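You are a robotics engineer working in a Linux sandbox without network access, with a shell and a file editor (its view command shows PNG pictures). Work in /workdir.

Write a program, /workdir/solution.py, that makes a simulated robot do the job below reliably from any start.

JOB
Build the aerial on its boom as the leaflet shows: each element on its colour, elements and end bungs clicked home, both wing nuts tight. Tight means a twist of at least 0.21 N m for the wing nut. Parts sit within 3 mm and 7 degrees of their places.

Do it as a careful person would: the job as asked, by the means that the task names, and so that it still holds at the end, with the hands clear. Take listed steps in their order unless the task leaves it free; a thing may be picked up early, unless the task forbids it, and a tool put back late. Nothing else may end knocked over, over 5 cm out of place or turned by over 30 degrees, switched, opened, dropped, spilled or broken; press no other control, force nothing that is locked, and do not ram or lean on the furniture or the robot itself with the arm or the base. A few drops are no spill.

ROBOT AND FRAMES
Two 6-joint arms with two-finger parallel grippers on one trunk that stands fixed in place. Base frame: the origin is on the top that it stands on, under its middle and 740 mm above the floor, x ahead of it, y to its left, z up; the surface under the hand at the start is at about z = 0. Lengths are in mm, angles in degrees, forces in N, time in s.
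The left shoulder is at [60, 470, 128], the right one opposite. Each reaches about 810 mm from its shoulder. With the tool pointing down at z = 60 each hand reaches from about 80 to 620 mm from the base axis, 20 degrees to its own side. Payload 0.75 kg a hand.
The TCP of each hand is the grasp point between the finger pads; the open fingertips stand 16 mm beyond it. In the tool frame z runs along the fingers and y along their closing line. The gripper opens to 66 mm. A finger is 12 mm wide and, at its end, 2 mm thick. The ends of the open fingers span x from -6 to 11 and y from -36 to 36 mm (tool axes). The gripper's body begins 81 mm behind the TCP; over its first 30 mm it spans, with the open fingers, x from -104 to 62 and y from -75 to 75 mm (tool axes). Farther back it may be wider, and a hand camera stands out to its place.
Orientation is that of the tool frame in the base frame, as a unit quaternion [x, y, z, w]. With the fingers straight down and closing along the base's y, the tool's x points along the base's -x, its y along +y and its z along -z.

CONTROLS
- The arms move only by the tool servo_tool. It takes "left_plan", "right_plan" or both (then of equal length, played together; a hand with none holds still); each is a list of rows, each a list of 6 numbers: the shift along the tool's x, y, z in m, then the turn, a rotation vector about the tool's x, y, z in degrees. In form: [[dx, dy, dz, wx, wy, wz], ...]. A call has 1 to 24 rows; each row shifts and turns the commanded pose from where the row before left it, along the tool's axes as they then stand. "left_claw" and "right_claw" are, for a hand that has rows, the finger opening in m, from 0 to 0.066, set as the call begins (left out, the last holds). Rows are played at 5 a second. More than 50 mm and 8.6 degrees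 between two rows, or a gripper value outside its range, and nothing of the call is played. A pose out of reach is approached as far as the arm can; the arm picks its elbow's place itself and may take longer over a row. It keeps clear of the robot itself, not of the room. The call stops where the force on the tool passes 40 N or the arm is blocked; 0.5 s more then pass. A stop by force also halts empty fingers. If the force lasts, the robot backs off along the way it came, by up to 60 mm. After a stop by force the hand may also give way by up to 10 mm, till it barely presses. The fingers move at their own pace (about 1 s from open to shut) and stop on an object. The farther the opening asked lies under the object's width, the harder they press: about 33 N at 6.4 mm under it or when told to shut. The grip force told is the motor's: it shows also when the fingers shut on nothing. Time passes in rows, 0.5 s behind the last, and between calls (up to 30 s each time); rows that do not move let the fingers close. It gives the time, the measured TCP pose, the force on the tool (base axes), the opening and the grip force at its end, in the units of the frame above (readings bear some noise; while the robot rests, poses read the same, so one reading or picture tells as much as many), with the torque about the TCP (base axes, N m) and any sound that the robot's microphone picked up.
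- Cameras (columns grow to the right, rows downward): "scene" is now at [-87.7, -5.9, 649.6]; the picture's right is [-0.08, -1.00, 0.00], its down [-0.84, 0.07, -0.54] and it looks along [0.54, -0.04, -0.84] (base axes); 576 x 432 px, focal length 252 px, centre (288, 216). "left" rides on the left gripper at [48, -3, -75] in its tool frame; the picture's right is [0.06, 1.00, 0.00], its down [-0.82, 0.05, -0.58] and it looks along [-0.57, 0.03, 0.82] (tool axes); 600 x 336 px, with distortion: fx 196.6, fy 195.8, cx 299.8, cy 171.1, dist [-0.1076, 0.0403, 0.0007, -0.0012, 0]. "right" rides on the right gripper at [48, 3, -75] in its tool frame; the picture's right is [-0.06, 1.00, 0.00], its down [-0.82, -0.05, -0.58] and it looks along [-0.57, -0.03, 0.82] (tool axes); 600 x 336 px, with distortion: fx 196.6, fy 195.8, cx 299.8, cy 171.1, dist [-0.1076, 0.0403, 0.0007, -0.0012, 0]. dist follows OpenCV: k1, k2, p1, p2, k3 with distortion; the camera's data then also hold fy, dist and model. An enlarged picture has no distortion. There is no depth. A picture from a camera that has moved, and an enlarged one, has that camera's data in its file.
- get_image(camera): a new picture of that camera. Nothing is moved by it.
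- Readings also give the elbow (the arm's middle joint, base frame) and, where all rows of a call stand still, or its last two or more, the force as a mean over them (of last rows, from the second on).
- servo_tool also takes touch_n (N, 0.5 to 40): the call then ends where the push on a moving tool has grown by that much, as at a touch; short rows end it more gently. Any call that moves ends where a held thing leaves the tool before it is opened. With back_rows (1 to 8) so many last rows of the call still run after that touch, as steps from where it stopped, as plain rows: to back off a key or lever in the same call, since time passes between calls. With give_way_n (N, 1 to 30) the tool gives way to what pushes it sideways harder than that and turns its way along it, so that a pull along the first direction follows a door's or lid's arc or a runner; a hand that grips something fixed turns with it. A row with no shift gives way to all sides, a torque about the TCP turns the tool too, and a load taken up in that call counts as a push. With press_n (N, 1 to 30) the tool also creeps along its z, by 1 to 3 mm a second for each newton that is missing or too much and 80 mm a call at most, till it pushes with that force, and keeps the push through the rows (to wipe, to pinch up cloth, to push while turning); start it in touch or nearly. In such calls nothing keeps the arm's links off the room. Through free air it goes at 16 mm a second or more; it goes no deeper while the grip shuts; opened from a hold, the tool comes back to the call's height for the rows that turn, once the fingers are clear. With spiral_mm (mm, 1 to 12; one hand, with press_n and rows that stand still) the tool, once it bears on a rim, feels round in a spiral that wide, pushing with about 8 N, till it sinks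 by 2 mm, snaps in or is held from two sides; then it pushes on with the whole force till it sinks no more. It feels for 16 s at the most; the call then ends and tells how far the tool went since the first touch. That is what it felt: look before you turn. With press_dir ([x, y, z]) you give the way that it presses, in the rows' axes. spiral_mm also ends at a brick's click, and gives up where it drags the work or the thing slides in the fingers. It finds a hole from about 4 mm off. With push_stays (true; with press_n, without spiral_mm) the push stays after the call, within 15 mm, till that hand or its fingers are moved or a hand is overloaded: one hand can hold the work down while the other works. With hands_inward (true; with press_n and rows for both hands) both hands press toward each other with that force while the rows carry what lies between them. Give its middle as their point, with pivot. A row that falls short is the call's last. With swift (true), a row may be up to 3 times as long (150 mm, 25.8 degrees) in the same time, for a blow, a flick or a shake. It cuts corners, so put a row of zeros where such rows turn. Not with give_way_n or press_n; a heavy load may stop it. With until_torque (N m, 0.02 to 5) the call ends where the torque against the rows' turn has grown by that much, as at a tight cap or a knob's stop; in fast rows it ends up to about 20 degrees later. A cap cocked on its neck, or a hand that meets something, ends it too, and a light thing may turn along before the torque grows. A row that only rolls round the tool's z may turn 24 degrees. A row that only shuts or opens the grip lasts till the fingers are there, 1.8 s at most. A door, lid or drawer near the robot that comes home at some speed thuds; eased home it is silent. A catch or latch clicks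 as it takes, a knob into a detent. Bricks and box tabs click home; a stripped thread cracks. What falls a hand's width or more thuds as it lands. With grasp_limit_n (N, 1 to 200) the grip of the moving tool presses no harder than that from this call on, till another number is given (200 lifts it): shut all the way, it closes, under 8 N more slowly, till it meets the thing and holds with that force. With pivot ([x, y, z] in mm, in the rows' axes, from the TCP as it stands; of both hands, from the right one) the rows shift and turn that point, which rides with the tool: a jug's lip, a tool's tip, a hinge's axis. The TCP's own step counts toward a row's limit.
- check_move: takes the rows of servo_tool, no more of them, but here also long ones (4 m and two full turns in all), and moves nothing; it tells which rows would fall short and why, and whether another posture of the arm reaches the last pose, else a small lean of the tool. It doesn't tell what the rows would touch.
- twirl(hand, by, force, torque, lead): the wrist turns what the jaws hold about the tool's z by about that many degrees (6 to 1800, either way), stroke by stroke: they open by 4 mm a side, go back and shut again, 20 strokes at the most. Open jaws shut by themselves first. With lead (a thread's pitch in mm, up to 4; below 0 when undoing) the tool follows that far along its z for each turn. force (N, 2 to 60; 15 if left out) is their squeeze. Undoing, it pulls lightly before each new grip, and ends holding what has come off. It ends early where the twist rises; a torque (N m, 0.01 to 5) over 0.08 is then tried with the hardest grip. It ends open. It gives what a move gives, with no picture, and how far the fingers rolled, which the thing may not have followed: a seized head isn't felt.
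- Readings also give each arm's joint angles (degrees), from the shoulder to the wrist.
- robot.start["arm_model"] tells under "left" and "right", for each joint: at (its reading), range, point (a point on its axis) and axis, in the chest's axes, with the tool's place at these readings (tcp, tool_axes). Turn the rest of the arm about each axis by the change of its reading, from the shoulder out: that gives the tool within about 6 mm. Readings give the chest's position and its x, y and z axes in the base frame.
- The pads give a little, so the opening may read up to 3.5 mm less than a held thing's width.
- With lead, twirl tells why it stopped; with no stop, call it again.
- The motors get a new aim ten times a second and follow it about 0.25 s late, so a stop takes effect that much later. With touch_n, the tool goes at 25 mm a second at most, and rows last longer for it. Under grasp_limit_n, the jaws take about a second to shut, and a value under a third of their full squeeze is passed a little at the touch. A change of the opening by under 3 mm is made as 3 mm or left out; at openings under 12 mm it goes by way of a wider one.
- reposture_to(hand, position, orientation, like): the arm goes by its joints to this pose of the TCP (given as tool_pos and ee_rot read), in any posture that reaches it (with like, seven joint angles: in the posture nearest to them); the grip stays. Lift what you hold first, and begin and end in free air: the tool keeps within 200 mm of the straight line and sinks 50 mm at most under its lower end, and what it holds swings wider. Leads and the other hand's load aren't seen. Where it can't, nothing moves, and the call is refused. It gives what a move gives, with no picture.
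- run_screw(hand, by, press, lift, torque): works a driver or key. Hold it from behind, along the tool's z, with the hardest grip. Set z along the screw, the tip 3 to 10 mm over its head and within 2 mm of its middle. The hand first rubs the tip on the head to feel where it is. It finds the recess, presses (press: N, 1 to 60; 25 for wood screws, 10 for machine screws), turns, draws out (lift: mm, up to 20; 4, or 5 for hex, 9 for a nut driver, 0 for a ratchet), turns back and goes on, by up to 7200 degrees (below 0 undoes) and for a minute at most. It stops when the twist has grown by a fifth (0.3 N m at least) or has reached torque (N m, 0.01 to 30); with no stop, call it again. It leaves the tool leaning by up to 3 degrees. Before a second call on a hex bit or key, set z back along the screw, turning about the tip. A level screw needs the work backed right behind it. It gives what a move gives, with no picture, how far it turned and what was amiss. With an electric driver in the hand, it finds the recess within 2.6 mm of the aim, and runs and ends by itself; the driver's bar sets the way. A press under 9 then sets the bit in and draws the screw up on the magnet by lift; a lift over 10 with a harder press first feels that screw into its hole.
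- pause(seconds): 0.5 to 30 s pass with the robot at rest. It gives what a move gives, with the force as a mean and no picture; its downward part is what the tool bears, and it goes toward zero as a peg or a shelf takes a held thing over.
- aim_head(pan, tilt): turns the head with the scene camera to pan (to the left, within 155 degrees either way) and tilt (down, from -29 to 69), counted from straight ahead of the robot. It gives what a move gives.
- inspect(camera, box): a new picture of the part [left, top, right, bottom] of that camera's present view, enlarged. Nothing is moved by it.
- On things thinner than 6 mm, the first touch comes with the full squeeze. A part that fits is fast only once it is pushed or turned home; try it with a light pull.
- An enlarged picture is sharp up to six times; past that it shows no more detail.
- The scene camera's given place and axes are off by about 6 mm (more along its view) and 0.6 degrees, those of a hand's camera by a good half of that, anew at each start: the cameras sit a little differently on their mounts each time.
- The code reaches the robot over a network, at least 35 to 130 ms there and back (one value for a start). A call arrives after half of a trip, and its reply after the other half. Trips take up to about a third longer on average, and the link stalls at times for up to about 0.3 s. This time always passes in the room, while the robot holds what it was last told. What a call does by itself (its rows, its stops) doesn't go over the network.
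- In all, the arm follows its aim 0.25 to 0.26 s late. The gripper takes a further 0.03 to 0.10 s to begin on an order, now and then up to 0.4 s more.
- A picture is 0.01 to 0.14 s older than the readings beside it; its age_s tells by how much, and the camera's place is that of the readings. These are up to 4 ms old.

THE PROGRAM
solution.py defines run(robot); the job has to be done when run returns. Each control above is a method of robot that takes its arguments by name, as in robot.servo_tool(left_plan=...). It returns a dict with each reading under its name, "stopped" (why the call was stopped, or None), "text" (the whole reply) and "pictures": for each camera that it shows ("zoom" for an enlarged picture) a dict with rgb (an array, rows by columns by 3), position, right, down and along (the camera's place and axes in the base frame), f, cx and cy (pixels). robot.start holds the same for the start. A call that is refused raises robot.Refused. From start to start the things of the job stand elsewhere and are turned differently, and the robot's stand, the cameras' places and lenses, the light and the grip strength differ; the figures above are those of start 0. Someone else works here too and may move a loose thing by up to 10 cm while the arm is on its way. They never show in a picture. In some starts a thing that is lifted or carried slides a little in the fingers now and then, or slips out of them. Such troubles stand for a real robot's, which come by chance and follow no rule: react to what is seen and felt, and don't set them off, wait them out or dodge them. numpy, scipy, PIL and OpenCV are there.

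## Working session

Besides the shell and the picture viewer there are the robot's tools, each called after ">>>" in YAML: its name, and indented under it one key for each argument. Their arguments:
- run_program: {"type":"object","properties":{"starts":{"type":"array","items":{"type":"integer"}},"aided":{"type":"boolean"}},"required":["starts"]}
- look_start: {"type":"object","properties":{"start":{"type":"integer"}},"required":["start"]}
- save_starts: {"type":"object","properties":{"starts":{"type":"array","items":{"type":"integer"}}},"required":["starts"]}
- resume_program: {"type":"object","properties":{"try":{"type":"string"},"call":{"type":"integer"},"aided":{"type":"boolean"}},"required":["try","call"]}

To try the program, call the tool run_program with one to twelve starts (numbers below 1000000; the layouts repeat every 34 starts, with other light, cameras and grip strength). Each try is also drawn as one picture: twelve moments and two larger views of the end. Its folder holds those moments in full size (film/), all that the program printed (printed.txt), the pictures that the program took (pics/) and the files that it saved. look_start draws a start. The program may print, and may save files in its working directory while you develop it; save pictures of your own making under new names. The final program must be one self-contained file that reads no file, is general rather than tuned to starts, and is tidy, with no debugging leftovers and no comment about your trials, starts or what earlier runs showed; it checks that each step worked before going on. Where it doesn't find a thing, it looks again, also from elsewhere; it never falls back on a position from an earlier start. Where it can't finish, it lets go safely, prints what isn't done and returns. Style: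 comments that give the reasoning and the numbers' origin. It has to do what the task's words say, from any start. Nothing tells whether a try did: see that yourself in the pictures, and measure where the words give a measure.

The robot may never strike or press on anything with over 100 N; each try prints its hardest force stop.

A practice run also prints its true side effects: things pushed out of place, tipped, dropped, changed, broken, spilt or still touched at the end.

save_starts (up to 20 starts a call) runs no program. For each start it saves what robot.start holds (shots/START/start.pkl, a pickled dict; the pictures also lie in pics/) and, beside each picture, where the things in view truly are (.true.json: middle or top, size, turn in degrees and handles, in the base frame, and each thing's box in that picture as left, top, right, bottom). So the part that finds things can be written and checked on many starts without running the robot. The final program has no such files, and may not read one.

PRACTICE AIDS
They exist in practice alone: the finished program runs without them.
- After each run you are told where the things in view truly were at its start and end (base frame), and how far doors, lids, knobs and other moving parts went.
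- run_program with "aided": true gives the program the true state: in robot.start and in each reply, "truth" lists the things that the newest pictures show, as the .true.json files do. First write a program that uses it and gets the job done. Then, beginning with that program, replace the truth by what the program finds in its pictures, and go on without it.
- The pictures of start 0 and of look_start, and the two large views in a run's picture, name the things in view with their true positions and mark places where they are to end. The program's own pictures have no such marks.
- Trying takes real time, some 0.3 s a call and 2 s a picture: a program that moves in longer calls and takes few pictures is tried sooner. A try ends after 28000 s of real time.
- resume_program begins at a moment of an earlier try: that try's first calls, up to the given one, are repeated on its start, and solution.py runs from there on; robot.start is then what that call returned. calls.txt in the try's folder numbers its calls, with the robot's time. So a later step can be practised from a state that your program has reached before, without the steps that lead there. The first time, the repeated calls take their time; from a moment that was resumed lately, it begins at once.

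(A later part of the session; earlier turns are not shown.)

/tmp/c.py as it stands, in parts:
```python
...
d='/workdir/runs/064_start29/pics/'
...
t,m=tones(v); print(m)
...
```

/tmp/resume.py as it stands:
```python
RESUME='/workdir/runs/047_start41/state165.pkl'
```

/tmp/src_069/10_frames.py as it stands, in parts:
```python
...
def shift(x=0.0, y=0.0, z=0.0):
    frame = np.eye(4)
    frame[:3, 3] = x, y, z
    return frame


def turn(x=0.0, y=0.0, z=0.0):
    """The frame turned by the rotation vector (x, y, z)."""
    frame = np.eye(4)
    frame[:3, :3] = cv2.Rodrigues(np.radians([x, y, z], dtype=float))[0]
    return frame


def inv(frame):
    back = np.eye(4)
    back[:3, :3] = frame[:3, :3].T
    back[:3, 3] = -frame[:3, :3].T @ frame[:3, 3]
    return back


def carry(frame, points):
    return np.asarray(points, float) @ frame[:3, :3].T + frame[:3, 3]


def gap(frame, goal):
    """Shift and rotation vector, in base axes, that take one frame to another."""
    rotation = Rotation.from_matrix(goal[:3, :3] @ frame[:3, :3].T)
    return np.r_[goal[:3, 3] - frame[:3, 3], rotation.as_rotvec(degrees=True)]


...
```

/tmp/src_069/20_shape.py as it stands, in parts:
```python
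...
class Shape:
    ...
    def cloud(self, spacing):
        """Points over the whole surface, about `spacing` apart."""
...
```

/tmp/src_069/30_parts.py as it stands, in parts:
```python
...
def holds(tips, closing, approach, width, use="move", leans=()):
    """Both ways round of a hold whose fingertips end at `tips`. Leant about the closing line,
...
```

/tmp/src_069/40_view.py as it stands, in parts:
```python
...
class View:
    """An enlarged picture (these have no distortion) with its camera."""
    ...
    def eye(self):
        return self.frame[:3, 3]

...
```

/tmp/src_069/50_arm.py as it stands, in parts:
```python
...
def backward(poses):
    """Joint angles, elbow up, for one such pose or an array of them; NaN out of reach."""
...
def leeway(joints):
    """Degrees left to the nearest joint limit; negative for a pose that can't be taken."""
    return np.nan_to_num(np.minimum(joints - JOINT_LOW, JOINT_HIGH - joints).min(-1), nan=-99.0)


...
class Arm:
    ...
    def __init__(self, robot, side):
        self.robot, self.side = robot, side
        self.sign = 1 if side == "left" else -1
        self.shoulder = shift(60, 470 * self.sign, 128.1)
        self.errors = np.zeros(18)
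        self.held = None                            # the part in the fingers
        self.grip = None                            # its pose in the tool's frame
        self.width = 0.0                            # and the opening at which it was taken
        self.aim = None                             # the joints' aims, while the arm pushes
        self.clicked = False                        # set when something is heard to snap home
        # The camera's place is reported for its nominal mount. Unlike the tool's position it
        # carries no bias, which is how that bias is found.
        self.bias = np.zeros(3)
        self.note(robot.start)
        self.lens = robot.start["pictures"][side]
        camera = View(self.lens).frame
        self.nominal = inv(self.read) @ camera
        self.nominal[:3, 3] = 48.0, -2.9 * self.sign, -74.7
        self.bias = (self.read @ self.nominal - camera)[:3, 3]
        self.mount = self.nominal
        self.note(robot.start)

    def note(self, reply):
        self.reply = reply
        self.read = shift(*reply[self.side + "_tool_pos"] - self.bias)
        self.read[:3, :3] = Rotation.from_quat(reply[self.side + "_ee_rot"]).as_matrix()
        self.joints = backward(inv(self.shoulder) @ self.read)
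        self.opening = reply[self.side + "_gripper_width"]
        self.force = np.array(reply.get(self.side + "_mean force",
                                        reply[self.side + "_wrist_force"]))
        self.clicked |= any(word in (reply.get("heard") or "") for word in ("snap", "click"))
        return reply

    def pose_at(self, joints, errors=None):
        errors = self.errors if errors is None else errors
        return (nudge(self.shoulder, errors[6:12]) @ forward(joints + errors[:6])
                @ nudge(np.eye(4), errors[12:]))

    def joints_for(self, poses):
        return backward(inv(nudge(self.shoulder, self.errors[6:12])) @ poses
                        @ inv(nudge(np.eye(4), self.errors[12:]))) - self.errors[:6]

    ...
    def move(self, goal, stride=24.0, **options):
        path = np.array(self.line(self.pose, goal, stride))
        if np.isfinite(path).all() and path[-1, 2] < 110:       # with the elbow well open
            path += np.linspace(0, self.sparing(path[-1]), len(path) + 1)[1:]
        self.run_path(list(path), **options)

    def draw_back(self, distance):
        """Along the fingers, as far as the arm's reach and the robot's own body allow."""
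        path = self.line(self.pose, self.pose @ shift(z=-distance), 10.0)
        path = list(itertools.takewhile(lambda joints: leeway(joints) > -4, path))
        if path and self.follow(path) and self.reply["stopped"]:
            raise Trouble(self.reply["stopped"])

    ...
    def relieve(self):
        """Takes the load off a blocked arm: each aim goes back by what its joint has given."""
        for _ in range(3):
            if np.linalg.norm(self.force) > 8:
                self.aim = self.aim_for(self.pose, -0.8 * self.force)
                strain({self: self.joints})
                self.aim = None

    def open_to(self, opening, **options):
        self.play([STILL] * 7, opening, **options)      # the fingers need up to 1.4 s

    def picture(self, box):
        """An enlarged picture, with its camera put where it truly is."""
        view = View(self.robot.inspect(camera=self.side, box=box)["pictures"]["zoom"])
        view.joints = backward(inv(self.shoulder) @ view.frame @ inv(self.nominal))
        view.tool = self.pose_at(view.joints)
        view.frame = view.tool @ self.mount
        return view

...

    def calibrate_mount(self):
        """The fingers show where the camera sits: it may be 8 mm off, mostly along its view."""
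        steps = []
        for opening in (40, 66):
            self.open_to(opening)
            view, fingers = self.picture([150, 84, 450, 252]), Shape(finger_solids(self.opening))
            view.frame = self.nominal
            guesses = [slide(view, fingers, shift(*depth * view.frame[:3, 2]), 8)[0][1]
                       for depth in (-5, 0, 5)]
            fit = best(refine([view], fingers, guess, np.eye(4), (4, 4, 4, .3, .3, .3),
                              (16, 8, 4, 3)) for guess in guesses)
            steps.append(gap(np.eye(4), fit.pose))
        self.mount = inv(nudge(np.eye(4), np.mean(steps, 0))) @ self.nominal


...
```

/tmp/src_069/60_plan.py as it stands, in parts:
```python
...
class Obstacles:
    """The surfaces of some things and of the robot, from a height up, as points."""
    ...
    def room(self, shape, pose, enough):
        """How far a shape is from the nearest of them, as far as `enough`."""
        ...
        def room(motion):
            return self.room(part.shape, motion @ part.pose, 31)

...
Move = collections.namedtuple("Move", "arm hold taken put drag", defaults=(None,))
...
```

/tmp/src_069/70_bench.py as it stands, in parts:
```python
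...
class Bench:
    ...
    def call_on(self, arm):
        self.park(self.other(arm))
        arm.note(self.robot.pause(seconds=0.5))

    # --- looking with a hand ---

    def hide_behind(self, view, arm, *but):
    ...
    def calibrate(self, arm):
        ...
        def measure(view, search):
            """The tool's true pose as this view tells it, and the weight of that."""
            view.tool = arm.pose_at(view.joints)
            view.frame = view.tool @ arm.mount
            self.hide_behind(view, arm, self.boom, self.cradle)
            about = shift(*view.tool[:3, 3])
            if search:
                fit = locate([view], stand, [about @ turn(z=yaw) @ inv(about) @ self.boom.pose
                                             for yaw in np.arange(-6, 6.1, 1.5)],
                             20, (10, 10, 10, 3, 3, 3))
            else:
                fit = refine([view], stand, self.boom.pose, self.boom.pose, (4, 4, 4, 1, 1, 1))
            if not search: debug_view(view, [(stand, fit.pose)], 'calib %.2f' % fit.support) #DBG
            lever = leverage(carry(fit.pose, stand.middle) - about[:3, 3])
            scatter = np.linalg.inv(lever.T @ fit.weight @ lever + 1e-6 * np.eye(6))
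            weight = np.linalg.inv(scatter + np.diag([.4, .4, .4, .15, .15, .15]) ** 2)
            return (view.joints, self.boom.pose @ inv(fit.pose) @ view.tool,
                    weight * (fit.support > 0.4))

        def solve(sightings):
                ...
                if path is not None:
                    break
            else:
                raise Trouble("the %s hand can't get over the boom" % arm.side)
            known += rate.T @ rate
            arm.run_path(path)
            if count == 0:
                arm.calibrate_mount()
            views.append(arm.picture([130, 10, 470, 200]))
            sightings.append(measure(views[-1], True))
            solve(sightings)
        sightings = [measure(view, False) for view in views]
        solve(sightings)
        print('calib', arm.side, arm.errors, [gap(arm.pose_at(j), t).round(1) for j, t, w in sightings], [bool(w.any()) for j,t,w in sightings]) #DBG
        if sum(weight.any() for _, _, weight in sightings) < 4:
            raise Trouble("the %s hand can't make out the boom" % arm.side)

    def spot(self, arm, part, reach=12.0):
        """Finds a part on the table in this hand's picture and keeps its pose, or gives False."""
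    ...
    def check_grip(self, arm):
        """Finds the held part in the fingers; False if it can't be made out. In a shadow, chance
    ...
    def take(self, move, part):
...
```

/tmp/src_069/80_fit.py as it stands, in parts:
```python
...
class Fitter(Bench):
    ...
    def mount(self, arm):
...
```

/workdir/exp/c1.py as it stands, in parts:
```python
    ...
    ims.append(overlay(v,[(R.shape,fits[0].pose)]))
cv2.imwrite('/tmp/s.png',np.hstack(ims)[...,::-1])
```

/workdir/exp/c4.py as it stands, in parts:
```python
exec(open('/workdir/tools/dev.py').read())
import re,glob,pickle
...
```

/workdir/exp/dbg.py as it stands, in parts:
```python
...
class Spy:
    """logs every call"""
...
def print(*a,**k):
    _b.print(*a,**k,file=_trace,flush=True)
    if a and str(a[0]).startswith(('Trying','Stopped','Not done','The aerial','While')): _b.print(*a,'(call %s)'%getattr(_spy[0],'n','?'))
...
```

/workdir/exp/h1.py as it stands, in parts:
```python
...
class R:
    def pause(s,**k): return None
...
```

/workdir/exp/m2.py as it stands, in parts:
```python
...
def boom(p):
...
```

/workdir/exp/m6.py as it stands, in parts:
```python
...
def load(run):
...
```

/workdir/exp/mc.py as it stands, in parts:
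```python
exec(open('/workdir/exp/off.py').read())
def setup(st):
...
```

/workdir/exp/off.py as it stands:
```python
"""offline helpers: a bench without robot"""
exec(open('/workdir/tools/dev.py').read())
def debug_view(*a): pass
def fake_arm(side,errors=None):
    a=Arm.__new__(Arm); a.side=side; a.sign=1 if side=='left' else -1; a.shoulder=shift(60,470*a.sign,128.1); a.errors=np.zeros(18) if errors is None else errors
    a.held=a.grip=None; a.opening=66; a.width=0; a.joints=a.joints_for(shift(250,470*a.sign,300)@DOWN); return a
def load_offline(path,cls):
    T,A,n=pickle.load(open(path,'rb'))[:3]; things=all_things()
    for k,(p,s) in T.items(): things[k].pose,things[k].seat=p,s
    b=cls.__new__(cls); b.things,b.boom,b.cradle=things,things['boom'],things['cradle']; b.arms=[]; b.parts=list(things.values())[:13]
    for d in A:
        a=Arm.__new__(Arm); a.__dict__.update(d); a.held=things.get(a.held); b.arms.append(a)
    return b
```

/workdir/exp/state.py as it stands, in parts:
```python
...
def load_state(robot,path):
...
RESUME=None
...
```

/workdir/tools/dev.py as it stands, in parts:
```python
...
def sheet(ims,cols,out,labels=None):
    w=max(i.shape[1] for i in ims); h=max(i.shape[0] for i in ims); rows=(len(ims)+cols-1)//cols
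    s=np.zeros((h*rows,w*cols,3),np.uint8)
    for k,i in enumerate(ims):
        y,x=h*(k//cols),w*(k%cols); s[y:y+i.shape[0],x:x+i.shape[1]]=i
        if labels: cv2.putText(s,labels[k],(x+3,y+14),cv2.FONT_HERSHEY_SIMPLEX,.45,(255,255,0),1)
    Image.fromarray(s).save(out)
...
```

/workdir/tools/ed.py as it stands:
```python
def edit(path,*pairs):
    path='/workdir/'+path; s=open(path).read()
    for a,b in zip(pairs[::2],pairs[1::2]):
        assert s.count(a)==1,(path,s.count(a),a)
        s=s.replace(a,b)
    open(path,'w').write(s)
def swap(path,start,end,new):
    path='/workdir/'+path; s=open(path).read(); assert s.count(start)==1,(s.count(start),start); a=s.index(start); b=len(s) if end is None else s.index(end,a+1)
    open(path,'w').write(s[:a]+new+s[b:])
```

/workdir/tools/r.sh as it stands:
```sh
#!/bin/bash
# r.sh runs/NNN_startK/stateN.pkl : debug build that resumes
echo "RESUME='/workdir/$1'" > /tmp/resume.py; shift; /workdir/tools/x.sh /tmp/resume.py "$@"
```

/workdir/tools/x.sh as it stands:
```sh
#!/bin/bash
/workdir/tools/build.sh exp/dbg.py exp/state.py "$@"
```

```bash
cd /workdir; ls runs/070_start33/state*.pkl | sort -V | tr '\n' ' '; grep MOVE runs/070_start33/trace.txt | head -5; cat > /tmp/d33.py <<'E'
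exec(open('/workdir/exp/off.py').read())
import matplotlib; matplotlib.use('Agg'); import matplotlib.pyplot as plt
b=load_offline('runs/070_start33/state643.pkl',Builder); d=b.things['dipole']
fig,ax=plt.subplots(1,5,figsize=(18,6))
for a,v in zip(ax,(156,162,168,174,182)):
    p=pickle.load(open('runs/070_start33/v%d.pkl'%v,'rb'))['pose']
    print(v,p[:3,3],np.degrees(np.arctan2(p[1,0],p[0,0])).round(1),p[2,:3], 'room',Obstacles([b.cradle]).room(d.shape,p,10))
    c=carry(b.cradle.pose,b.cradle.kind.cloud); a.plot(-c[:,1],c[:,0],'.',ms=1,c='brown'); c=carry(p,d.shape.cloud(1.5)); a.plot(-c[:,1],c[:,0],'k.',ms=1); a.set_aspect(1); a.set_xlim(-200,60); a.set_ylim(310,570); a.set_title(str(v))
plt.tight_layout(); plt.savefig('/tmp/s.png',dpi=80)
E
python3 /tmp/d33.py; cat shots/33/pics/000_scene.true.json | head -c 900; cat src/20_shape.py | sed -n 1,119p | grep -n "def distance" -A14
```

```text
runs/070_start33/state0.pkl runs/070_start33/state131.pkl runs/070_start33/state185.pkl runs/070_start33/state216.pkl runs/070_start33/state268.pkl runs/070_start33/state299.pkl runs/070_start33/state335.pkl runs/070_start33/state361.pkl runs/070_start33/state400.pkl runs/070_start33/state426.pkl runs/070_start33/state453.pkl runs/070_start33/state487.pkl runs/070_start33/state512.pkl runs/070_start33/state540.pkl runs/070_start33/state580.pkl runs/070_start33/state604.pkl runs/070_start33/state643.pkl runs/070_start33/state667.pkl runs/070_start33/state701.pkl runs/070_start33/state743.pkl runs/070_start33/state777.pkl runs/070_start33/state816.pkl runs/070_start33/state836.pkl runs/070_start33/state856.pkl runs/070_start33/state878.pkl MOVE 109 first bung right 10 move [ 271. -111.   12.] [ 236. -300.]
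MOVE 140 first bung right 0 mount [ 228. -290.    8.] mount
MOVE 195 second bung right 11 move [308. -12.  12.] [270.   4.]
MOVE 225 second bung left 0 mount [260.   9.   8.] mount
MOVE 278 red element right 11 move [ 281. -394.    9.] [ 260. -350.]
{"time_s": 0.0, "things": [{"name": "loop dipole", "centre": [436.0, 93.0, 9.0], "size": [44.0, 229.0, 18.0], "yaw": 60.0, "tilt": 1, "foot_top_z": [-2.0, 20.0], "box": [221, 158, 262, 209]}, {"name": "brass matching block", "centre": [516.0, -107.0, 9.0], "size": [26.0, 26.0, 17.0], "yaw": 149.0, "tilt": 0, "foot_top_z": [0.0, 17.0], "box": [297, 154, 307, 165]}, {"name": "orange rain cover", "centre": [233.0, -172.0, 11.0], "size": [41.0, 41.0, 22.0], "yaw": -156.0, "tilt": 0, "foot_top_z": [0.0, 22.0], "box": [326, 220, 347, 241]}, {"name": "three-rod reflector", "centre": [323.0, 350.0, 42.0], "size": [68.0, 250.0, 84.0], "yaw": 0.0, "tilt": 0, "foot_top_z": [0.0, 84.0], "box": [98, 194, 198, 230]}, {"name": "red element", "centre": [277.0, -391.0, 9.0], "size": [18.0, 176.0, 24.0], "yaw": -89.0, "tilt": 90, "foot_top_z": [0.0, 18.0], "box": [398, 187, 421, 238]}, {"name": "yellow el84:    def distance(self, points):
85-        """A lower bound of each point's distance from the shape; below zero inside."""
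86-        above = points @ self.planes[:, :3].T + self.planes[:, 3]
87-        return np.maximum.reduceat(above, self.starts, 1).min(1)
88-
89-    def cloud(self, spacing):
90-        """Points over the whole surface, about `spacing` apart."""
91-        points = []
92-        for solid in self.solids:
93-            for a, b, c in solid[ConvexHull(solid).simplices]:
94-                count = int(np.linalg.norm([b - a, c - b, a - c], axis=1).max() / spacing) + 2
95-                u, v = np.array(np.triu_indices(count + 1))[..., None] / count
96-                points.append(a + v * (b - a) + u * (c - b))
97-        points = np.vstack(points)
98-        return points[np.unique((points / spacing).round(), axis=0, return_index=True)[1]]Traceback (most recent call last):
  File "/tmp/d33.py", line 2, in <module>
    import matplotlib; matplotlib.use('Agg'); import matplotlib.pyplot as plt
    ^^^^^^^^^^^^^^^^^
ModuleNotFoundError: No module named 'matplotlib'
```

```bash
cd /workdir; cat > /tmp/d33.py <<'E'
exec(open('/workdir/exp/off.py').read())
b=load_offline('runs/070_start33/state643.pkl',Builder); d=b.things['dipole']
ims=[]
for v in (156,162,168,174,182):
    p=pickle.load(open('runs/070_start33/v%d.pkl'%v,'rb'))['pose']
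    print(v,p[:3,3],np.degrees(np.arctan2(p[1,0],p[0,0])).round(1),p[2,:3], 'room',Obstacles([b.cradle]).room(d.shape,p,10))
    im=np.full((360,380,3),255,np.uint8)
    for pts,col in ((carry(b.cradle.pose,b.cradle.shape.cloud(.7)),(190,140,80)),(carry(p,d.shape.cloud(.7)),(0,0,0))):
        u=((190-pts[:,1])*1.3).astype(int); w=((570-pts[:,0])*1.3).astype(int); k=(u>=0)&(u<380)&(w>=0)&(w<360); im[w[k],u[k]]=col
    ims.append(im)
sheet(ims,5,'/tmp/s.png')
E
python3 /tmp/d33.py
```

```text
156 [434.65  93.36  -0.5 ] 60.1 [-0.02  0.02  1.  ] room -2.507627978073147
162 [447.99  87.63  -0.64] 61.7 [-0.02  0.02  1.  ] room -2.42718507588177
168 [419.87  20.31   0.22] -173.6 [0.03 0.   1.  ] room -2.1953508688233256
174 [417.48  28.11   0.43] -169.2 [ 0.03 -0.01  1.  ] room -1.9849745220462562
182 [409.48  70.42   3.24] 173.2 [0.19 0.03 0.98] room -2.540683713799716
```

View /tmp/s.png

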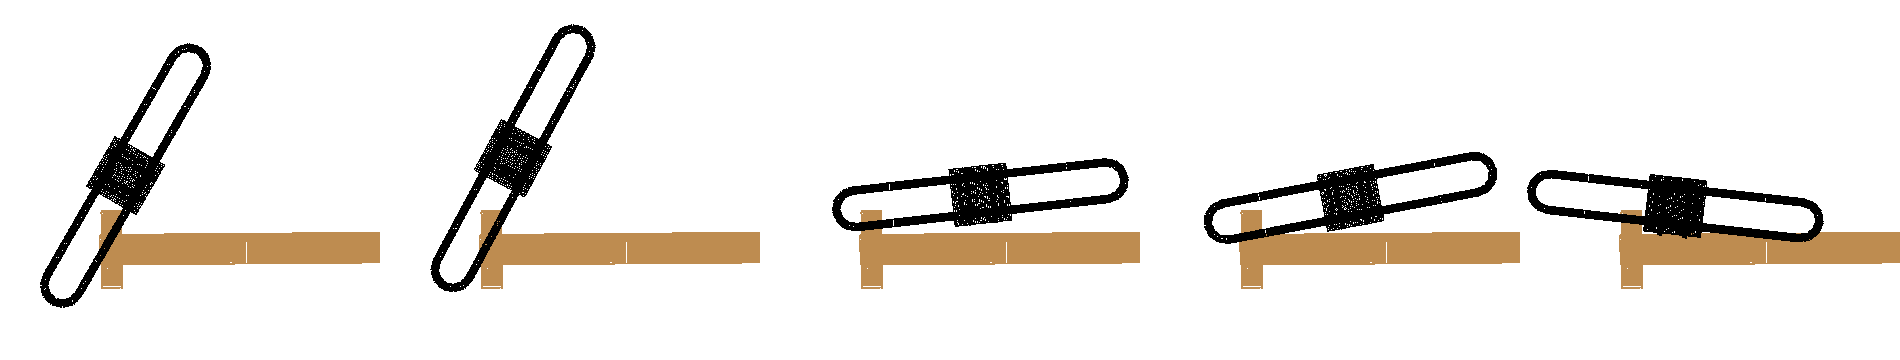

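```bash
cd /workdir; cat > exp/e80.py <<'E'

def run(robot):
    robot=Spy(robot); b=load_state(robot,RESUME); d=b.things['dipole']; arm=b.arms[0]
    P=_b.print
    def truth():
        r=robot.get_image(camera='scene'); tr=r.get('truth') or []; tr=tr['things'] if isinstance(tr,dict) else tr
        return [(t['centre'],t['yaw'],t.get('tilt')) for t in tr if 'dipole' in t['name']]
    hold=d.kind.holds[6]
    pose=d.pose if (d.pose@hold.tool)[0,0]*0+leeway(arm.joints_for(d.pose@hold.tool))>5 else d.pose@turn(z=180)
    b.take(Move(arm,hold,pose,None),d)
    P('taken',d.pose[:3,3],truth())
    n=d.pose[:3,0]*np.sign(d.pose[1,0]); n[2]=0
    t0=arm.pose
    for k in range(1,21):
        goal=shift(*2*k*n)@t0
        try: arm.move(goal,2.0)
        except Trouble as e: P(e); break
        P(k,gap(t0,arm.pose),arm.force,arm.reply['left_torque'],arm.opening,truth() if k%2==0 else '')
        if np.linalg.norm(arm.force)>30: break
    b.check_grip(arm)
    arm.relieve(); arm.open_to(58); P(truth()); arm.draw_back(45); P(truth()); b.spot(arm,d,25)
E
tools/r.sh runs/070_start33/state131.pkl exp/e80.py
```

```text
2778 solution.py
```

>>> resume_program:
  try: "070_start33"
  call: 131
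  aided: true

```text
start 33: the program ran to its end; ended at 369 s after 37 calls; force stops 0; side effects: none; picture: runs/072_start33/film.png
truly, at the start (base frame, mm): loop dipole middle [436.0, 93.0, 9.0], turned 60.0 degrees; brass matching block middle [516.0, -107.0, 9.0], turned 149.0 degrees; orange rain cover middle [233.0, -172.0, 11.0], turned -156.0 degrees; three-rod reflector middle [323.0, 350.0, 42.0], turned 0.0 degrees; red element middle [277.0, -391.0, 9.0], turned -89.0 degrees; yellow element middle [388.0, -548.0, 9.0], turned -142.0 degrees; green element middle [437.0, -120.0, 9.0], turned -157.0 degrees; blue element middle [215.0, -513.0, 9.0], turned 167.0 degrees; white element middle [118.0, -214.0, 9.0], turned -170.0 degrees; wing nut middle [469.0, -296.0, 7.0], turned -144.0 degrees; wing nut middle [469.0, -249.0, 7.0], turned 21.0 degrees; black end bung middle [269.0, -109.0, 12.0], turned -99.0 degrees; black end bung middle [307.0, -10.0, 12.0], turned -66.0 degrees; aerial boom middle [378.0, -110.0, 56.0], turned -90.0 degrees; leaflet middle [676.0, -102.0, 133.0], turned -93.0 degrees
truly, at the end (base frame, mm): loop dipole middle [436.0, 94.0, 9.0], turned 60.0 degrees; brass matching block middle [516.0, -107.0, 9.0], turned 149.0 degrees; orange rain cover middle [233.0, -172.0, 11.0], turned -156.0 degrees; three-rod reflector middle [323.0, 350.0, 42.0], turned 0.0 degrees; red element middle [277.0, -391.0, 9.0], turned -89.0 degrees; yellow element middle [388.0, -548.0, 9.0], turned -142.0 degrees; green element middle [437.0, -120.0, 9.0], turned -157.0 degrees; blue element middle [215.0, -513.0, 9.0], turned 167.0 degrees; white element middle [118.0, -214.0, 9.0], turned -170.0 degrees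; wing nut middle [469.0, -296.0, 7.0], turned -144.0 degrees; wing nut middle [469.0, -249.0, 7.0], turned 21.0 degrees; black end bung middle [226.0, -288.0, 9.0], turned 29.0 degrees; black end bung middle [307.0, -10.0, 12.0], turned -66.0 degrees; aerial boom middle [378.0, -110.0, 56.0], turned -90.0 degrees; leaflet middle [676.0, -102.0, 133.0], turned -93.0 degrees
taken [434.8   93.39  -0.49] [([436.0, 94.0, 10.0], 61.0, 1)]
1 [0.04 0.53 0.7  0.29 0.15 0.06] [-3.4  2.1 -0.7] [-0.08, -0.08, 0.02] 42.9 
2 [ 0.46  0.43  0.53 -0.21  0.43  0.04] [-2.8 -0.2 -0.4] [0.0, -0.04, 0.06] 42.9 [([437.0, 94.0, 10.0], 61.0, 1)]
3 [ 0.75  0.31  0.05 -0.24  0.32  0.02] [-5.1 -2.9  0.8] [-0.13, -0.2, 0.21] 42.9 
4 [ 0.85  0.31  0.05 -0.24  0.32  0.03] [-1.7 -9.6 -0.1] [-0.07, -0.08, 0.34] 42.9 [([437.0, 94.0, 10.0], 61.0, 1)]
5 [ 0.83  0.44 -0.01 -0.31  0.46  0.03] [ -1.9 -14.6  -0.1] [-0.27, -0.2, 0.55] 42.9 
6 [ 0.84  0.63  0.98 -0.32  0.82  0.08] [ -4.9 -20.   -0.2] [-0.27, -0.23, 0.73] 42.9 [([437.0, 94.0, 11.0], 62.0, 1)]
7 [ 0.89  0.83  1.   -0.87  0.15  0.1 ] [ -3.9 -27.5   0.2] [-0.34, -0.24, 0.92] 43.2 
8 [ 0.99  0.86  1.17 -0.84  0.26  0.  ] [ -0.6 -33.3  -6.4] [-0.45, -0.34, 1.13] 43.2 [([437.0, 95.0, 11.0], 62.0, 2)]
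[([436.0, 94.0, 9.0], 60.0, 1)]
[([436.0, 94.0, 9.0], 60.0, 1)]
```

```bash
cd /workdir
python3 - <<'E'
import sys
sys.path.insert(0,'/workdir/tools')
from ed import edit, swap
swap('src/50_arm.py',"        # The camera's place is reported for its nominal mount.","    def note(self, reply):",
'''        self.note(robot.start)
        self.lens = robot.start["pictures"][side]
        # The camera's pose in the tool's frame as it is reported, and as it truly is.
        self.nominal = self.mount = inv(self.read) @ View(self.lens).frame
        self.bias = np.zeros(3)                     # of the tool's readings against the camera's

''')
edit('src/50_arm.py',
'''        self.read = shift(*reply[self.side + "_tool_pos"] - self.bias)
''','''        self.read = shift(*reply[self.side + "_tool_pos"])
''',
'''        """An enlarged picture, with its camera put where it truly is."""
        view = View(self.robot.inspect(camera=self.side, box=box)["pictures"]["zoom"])
        view.joints = backward(inv(self.shoulder) @ view.frame @ inv(self.nominal))
        view.tool = self.pose_at(view.joints)
''','''        """An enlarged picture, with its camera put where it truly is. It comes without readings,
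        and the arm may have crept since the last, so they are taken from the camera's place."""
        view = View(self.robot.inspect(camera=self.side, box=box)["pictures"]["zoom"])
        view.reported = view.frame
        read = shift(*self.bias) @ view.reported @ inv(self.nominal)
        view.tool = self.pose_at(backward(inv(self.shoulder) @ read))
''',
'''    def calibrate_mount(self):
''','''    def match_readings(self, views):
        """The tool's position reads about 1.5 mm off the camera's reported place. At several turns
        of the hand that bias can be told from the camera's place on the tool, which varies too."""
        terms = [np.c_[view.read[:3, :3], -np.eye(3)] for view in views]
        offsets = [(view.reported - view.read)[:3, 3] for view in views]
        slight = 0.05 * np.eye(6)[3:]               # 0.1 mm of noise against 2 mm of bias
        found = np.linalg.lstsq(np.vstack(terms + [slight]), np.r_[np.ravel(offsets), 0, 0, 0],
                                rcond=None)[0]
        print('  match', found, np.vstack(terms) @ found - np.ravel(offsets)) #DBG
        self.nominal, self.bias = shift(*found[:3] - self.nominal[:3, 3]) @ self.nominal, found[3:]

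    def calibrate_mount(self):
''')
edit('src/70_bench.py',
'''            view.tool = arm.pose_at(view.joints)
''','''            joints = backward(inv(arm.shoulder) @ view.read)
            view.tool = arm.pose_at(joints)
''',
'''            return (view.joints, self.boom.pose @ inv(fit.pose) @ view.tool,
                    weight * (fit.support > 0.4))
''','''            return joints, self.boom.pose @ inv(fit.pose) @ view.tool, weight * (fit.support > 0.4)
''',
'''            views.append(arm.picture([130, 10, 470, 200]))
''','''            arm.note(self.robot.pause(seconds=0.5))
            views.append(arm.picture([130, 10, 470, 200]))
            views[-1].read = arm.read
''',
'''        sightings = [measure(view, False) for view in views]
''','''        arm.match_readings(views)
        sightings = [measure(view, False) for view in views]
''')
E
grep -n "view.joints\|\.bias\|\.nominal\|\.tool\b" src/*.py | grep -v hold.tool | cut -c1-150; sed -n 1,60p src/40_view.py
```

```text
src/50_arm.py:80:        self.nominal = self.mount = inv(self.read) @ View(self.lens).frame
src/50_arm.py:81:        self.bias = np.zeros(3)                     # of the tool's readings against the camera's
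src/50_arm.py:236:        read = shift(*self.bias) @ view.reported @ inv(self.nominal)
src/50_arm.py:237:        view.tool = self.pose_at(backward(inv(self.shoulder) @ read))
src/50_arm.py:238:        view.frame = view.tool @ self.mount
src/50_arm.py:253:        self.nominal, self.bias = shift(*found[:3] - self.nominal[:3, 3]) @ self.nominal, found[3:]
src/50_arm.py:261:            view.frame = self.nominal
src/50_arm.py:267:        self.mount = inv(nudge(np.eye(4), np.mean(steps, 0))) @ self.nominal
src/70_bench.py:26:    tips, rock = view.tool @ shift(*FINGERTIPS - 5 * Z), max(1.5, part.kind.roll / 2)
src/70_bench.py:27:    spread = local_spread(view.tool, (3, 1, 3, rock, 4, rock))
src/70_bench.py:127:        view.blockers = [(Shape(finger_solids(arm.opening)), view.tool, 1.5)]
src/70_bench.py:129:            pose = view.tool @ arm.grip if thing is arm.held else thing.pose
src/70_bench.py:131:                distance = thing.shape.distance(carry(inv(pose), [view.eye, view.tool[:3, 3]]))
src/70_bench.py:153:            view.tool = arm.pose_at(joints)
src/70_bench.py:154:            view.frame = view.tool @ arm.mount
src/70_bench.py:156:            about = shift(*view.tool[:3, 3])
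src/70_bench.py:167:            return joints, self.boom.pose @ inv(fit.pose) @ view.tool, weight * (fit.support > 0.4)
src/70_bench.py:236:        fit = locate_held(view, part, view.tool @ arm.grip)
src/70_bench.py:237:        debug_view(view, [(part.shape, fit.pose)], 'grip %s %.2f' % (part.name, fit.support)); print('  grip', part.name, round(fi
src/70_bench.py:238:        seen = fit.support > (SEEN if apart(view.tool @ arm.grip, fit.pose)[1] < 15 else 0.5)
src/70_bench.py:240:            arm.grip = inv(view.tool) @ fit.pose

# ---------------------------------------------------------------------------------------------
# Seeing: a shape's pose is found by laying its edges on the edges in a picture
# ---------------------------------------------------------------------------------------------

class View:
    """An enlarged picture (these have no distortion) with its camera."""

    def __init__(self, picture, blockers=()):
        self.rgb = np.asarray(picture["rgb"])
        self.size = np.array(self.rgb.shape[1::-1])
        self.focal = np.array([picture["f"], picture.get("fy", picture["f"])])
        self.centre = np.array([picture["cx"], picture["cy"]]) - 0.5    # in array indices
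        axes = np.column_stack([picture[k] for k in ("right", "down", "along")])
        self.frame = shift(*picture["position"])
        self.frame[:3, :3] = Rotation.from_matrix(axes).as_matrix()
        self.blockers = list(blockers)          # (shape, pose, margin) of what may be in the way
        self.slopes, self.masks = {}, None      # worked out when first needed

    @property
    def eye(self):
        return self.frame[:3, 3]

    def project(self, points):
        local = (np.asarray(points, float) - self.eye) @ self.frame[:3, :3]
        return self.centre + self.focal * local[..., :2] / np.maximum(local[..., 2:], 1e-3)

    def rays(self, pixels):
        flat = (np.asarray(pixels, float) - self.centre) / self.focal
        return np.concatenate([flat, np.ones_like(flat[..., :1])], -1) @ self.frame[:3, :3].T

    def on_plane(self, pixels, height):
        rays = self.rays(pixels)
        return self.eye + rays * (height - self.eye[2]) / np.minimum(rays[..., 2:], -1e-3)

    def scale(self, point):
        """Pixels to the mm at a point."""
        return self.focal[0] / max((point - self.eye) @ self.frame[:3, 2], 10.0)

    def shows(self, points, border=3):
        pixels = self.project(points)
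        seen = ((pixels > border) & (pixels < self.size - 1 - border)).all(1)
        for shape, pose, margin in self.blockers:
            back = inv(pose)
            seen[seen] = ~shape.hides(carry(back, points[seen]), carry(back, self.eye), margin)
        return seen

    def slope(self, blur):
        """Gradients along the columns and rows: three of colour, and one of brownness.

        Those of colour are taken over the local brightness, so edges on black parts count too."""
        if blur not in self.slopes:
            image = cv2.GaussianBlur(self.rgb.astype(np.float32), (0, 0), blur)
            grey = cv2.transform(image, np.full((1, 3), 1 / 3))
            level = cv2.GaussianBlur(grey, (0, 0), 3 * blur) + 25
            # Shadows change the grey level alone, so the two colour differences weigh more.
            mixed = cv2.transform(image,
                                  np.array([[.33, .33, .33], [1.2, -1.2, 0], [.7, .7, -1.4]]))
            layers = cv2.merge([mixed, (image[..., 0] - image[..., 2]) / (grey + 25)])
            gain = cv2.merge([1 / level] * 3 + [np.ones_like(level)])
```

```bash
cd /workdir && ls && wc -l src/*.py
```

```text
__pycache__
exp
pics
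runs
shots
solution.py
src
start0
tools
    25 src/00_head.py
    54 src/10_frames.py
   119 src/20_shape.py
   294 src/30_parts.py
   248 src/40_view.py
   293 src/50_arm.py
   246 src/60_plan.py
   221 src/65_survey.py
   313 src/70_bench.py
   380 src/80_fit.py
   175 src/85_nuts.py
   328 src/90_job.py
  2696 total
```

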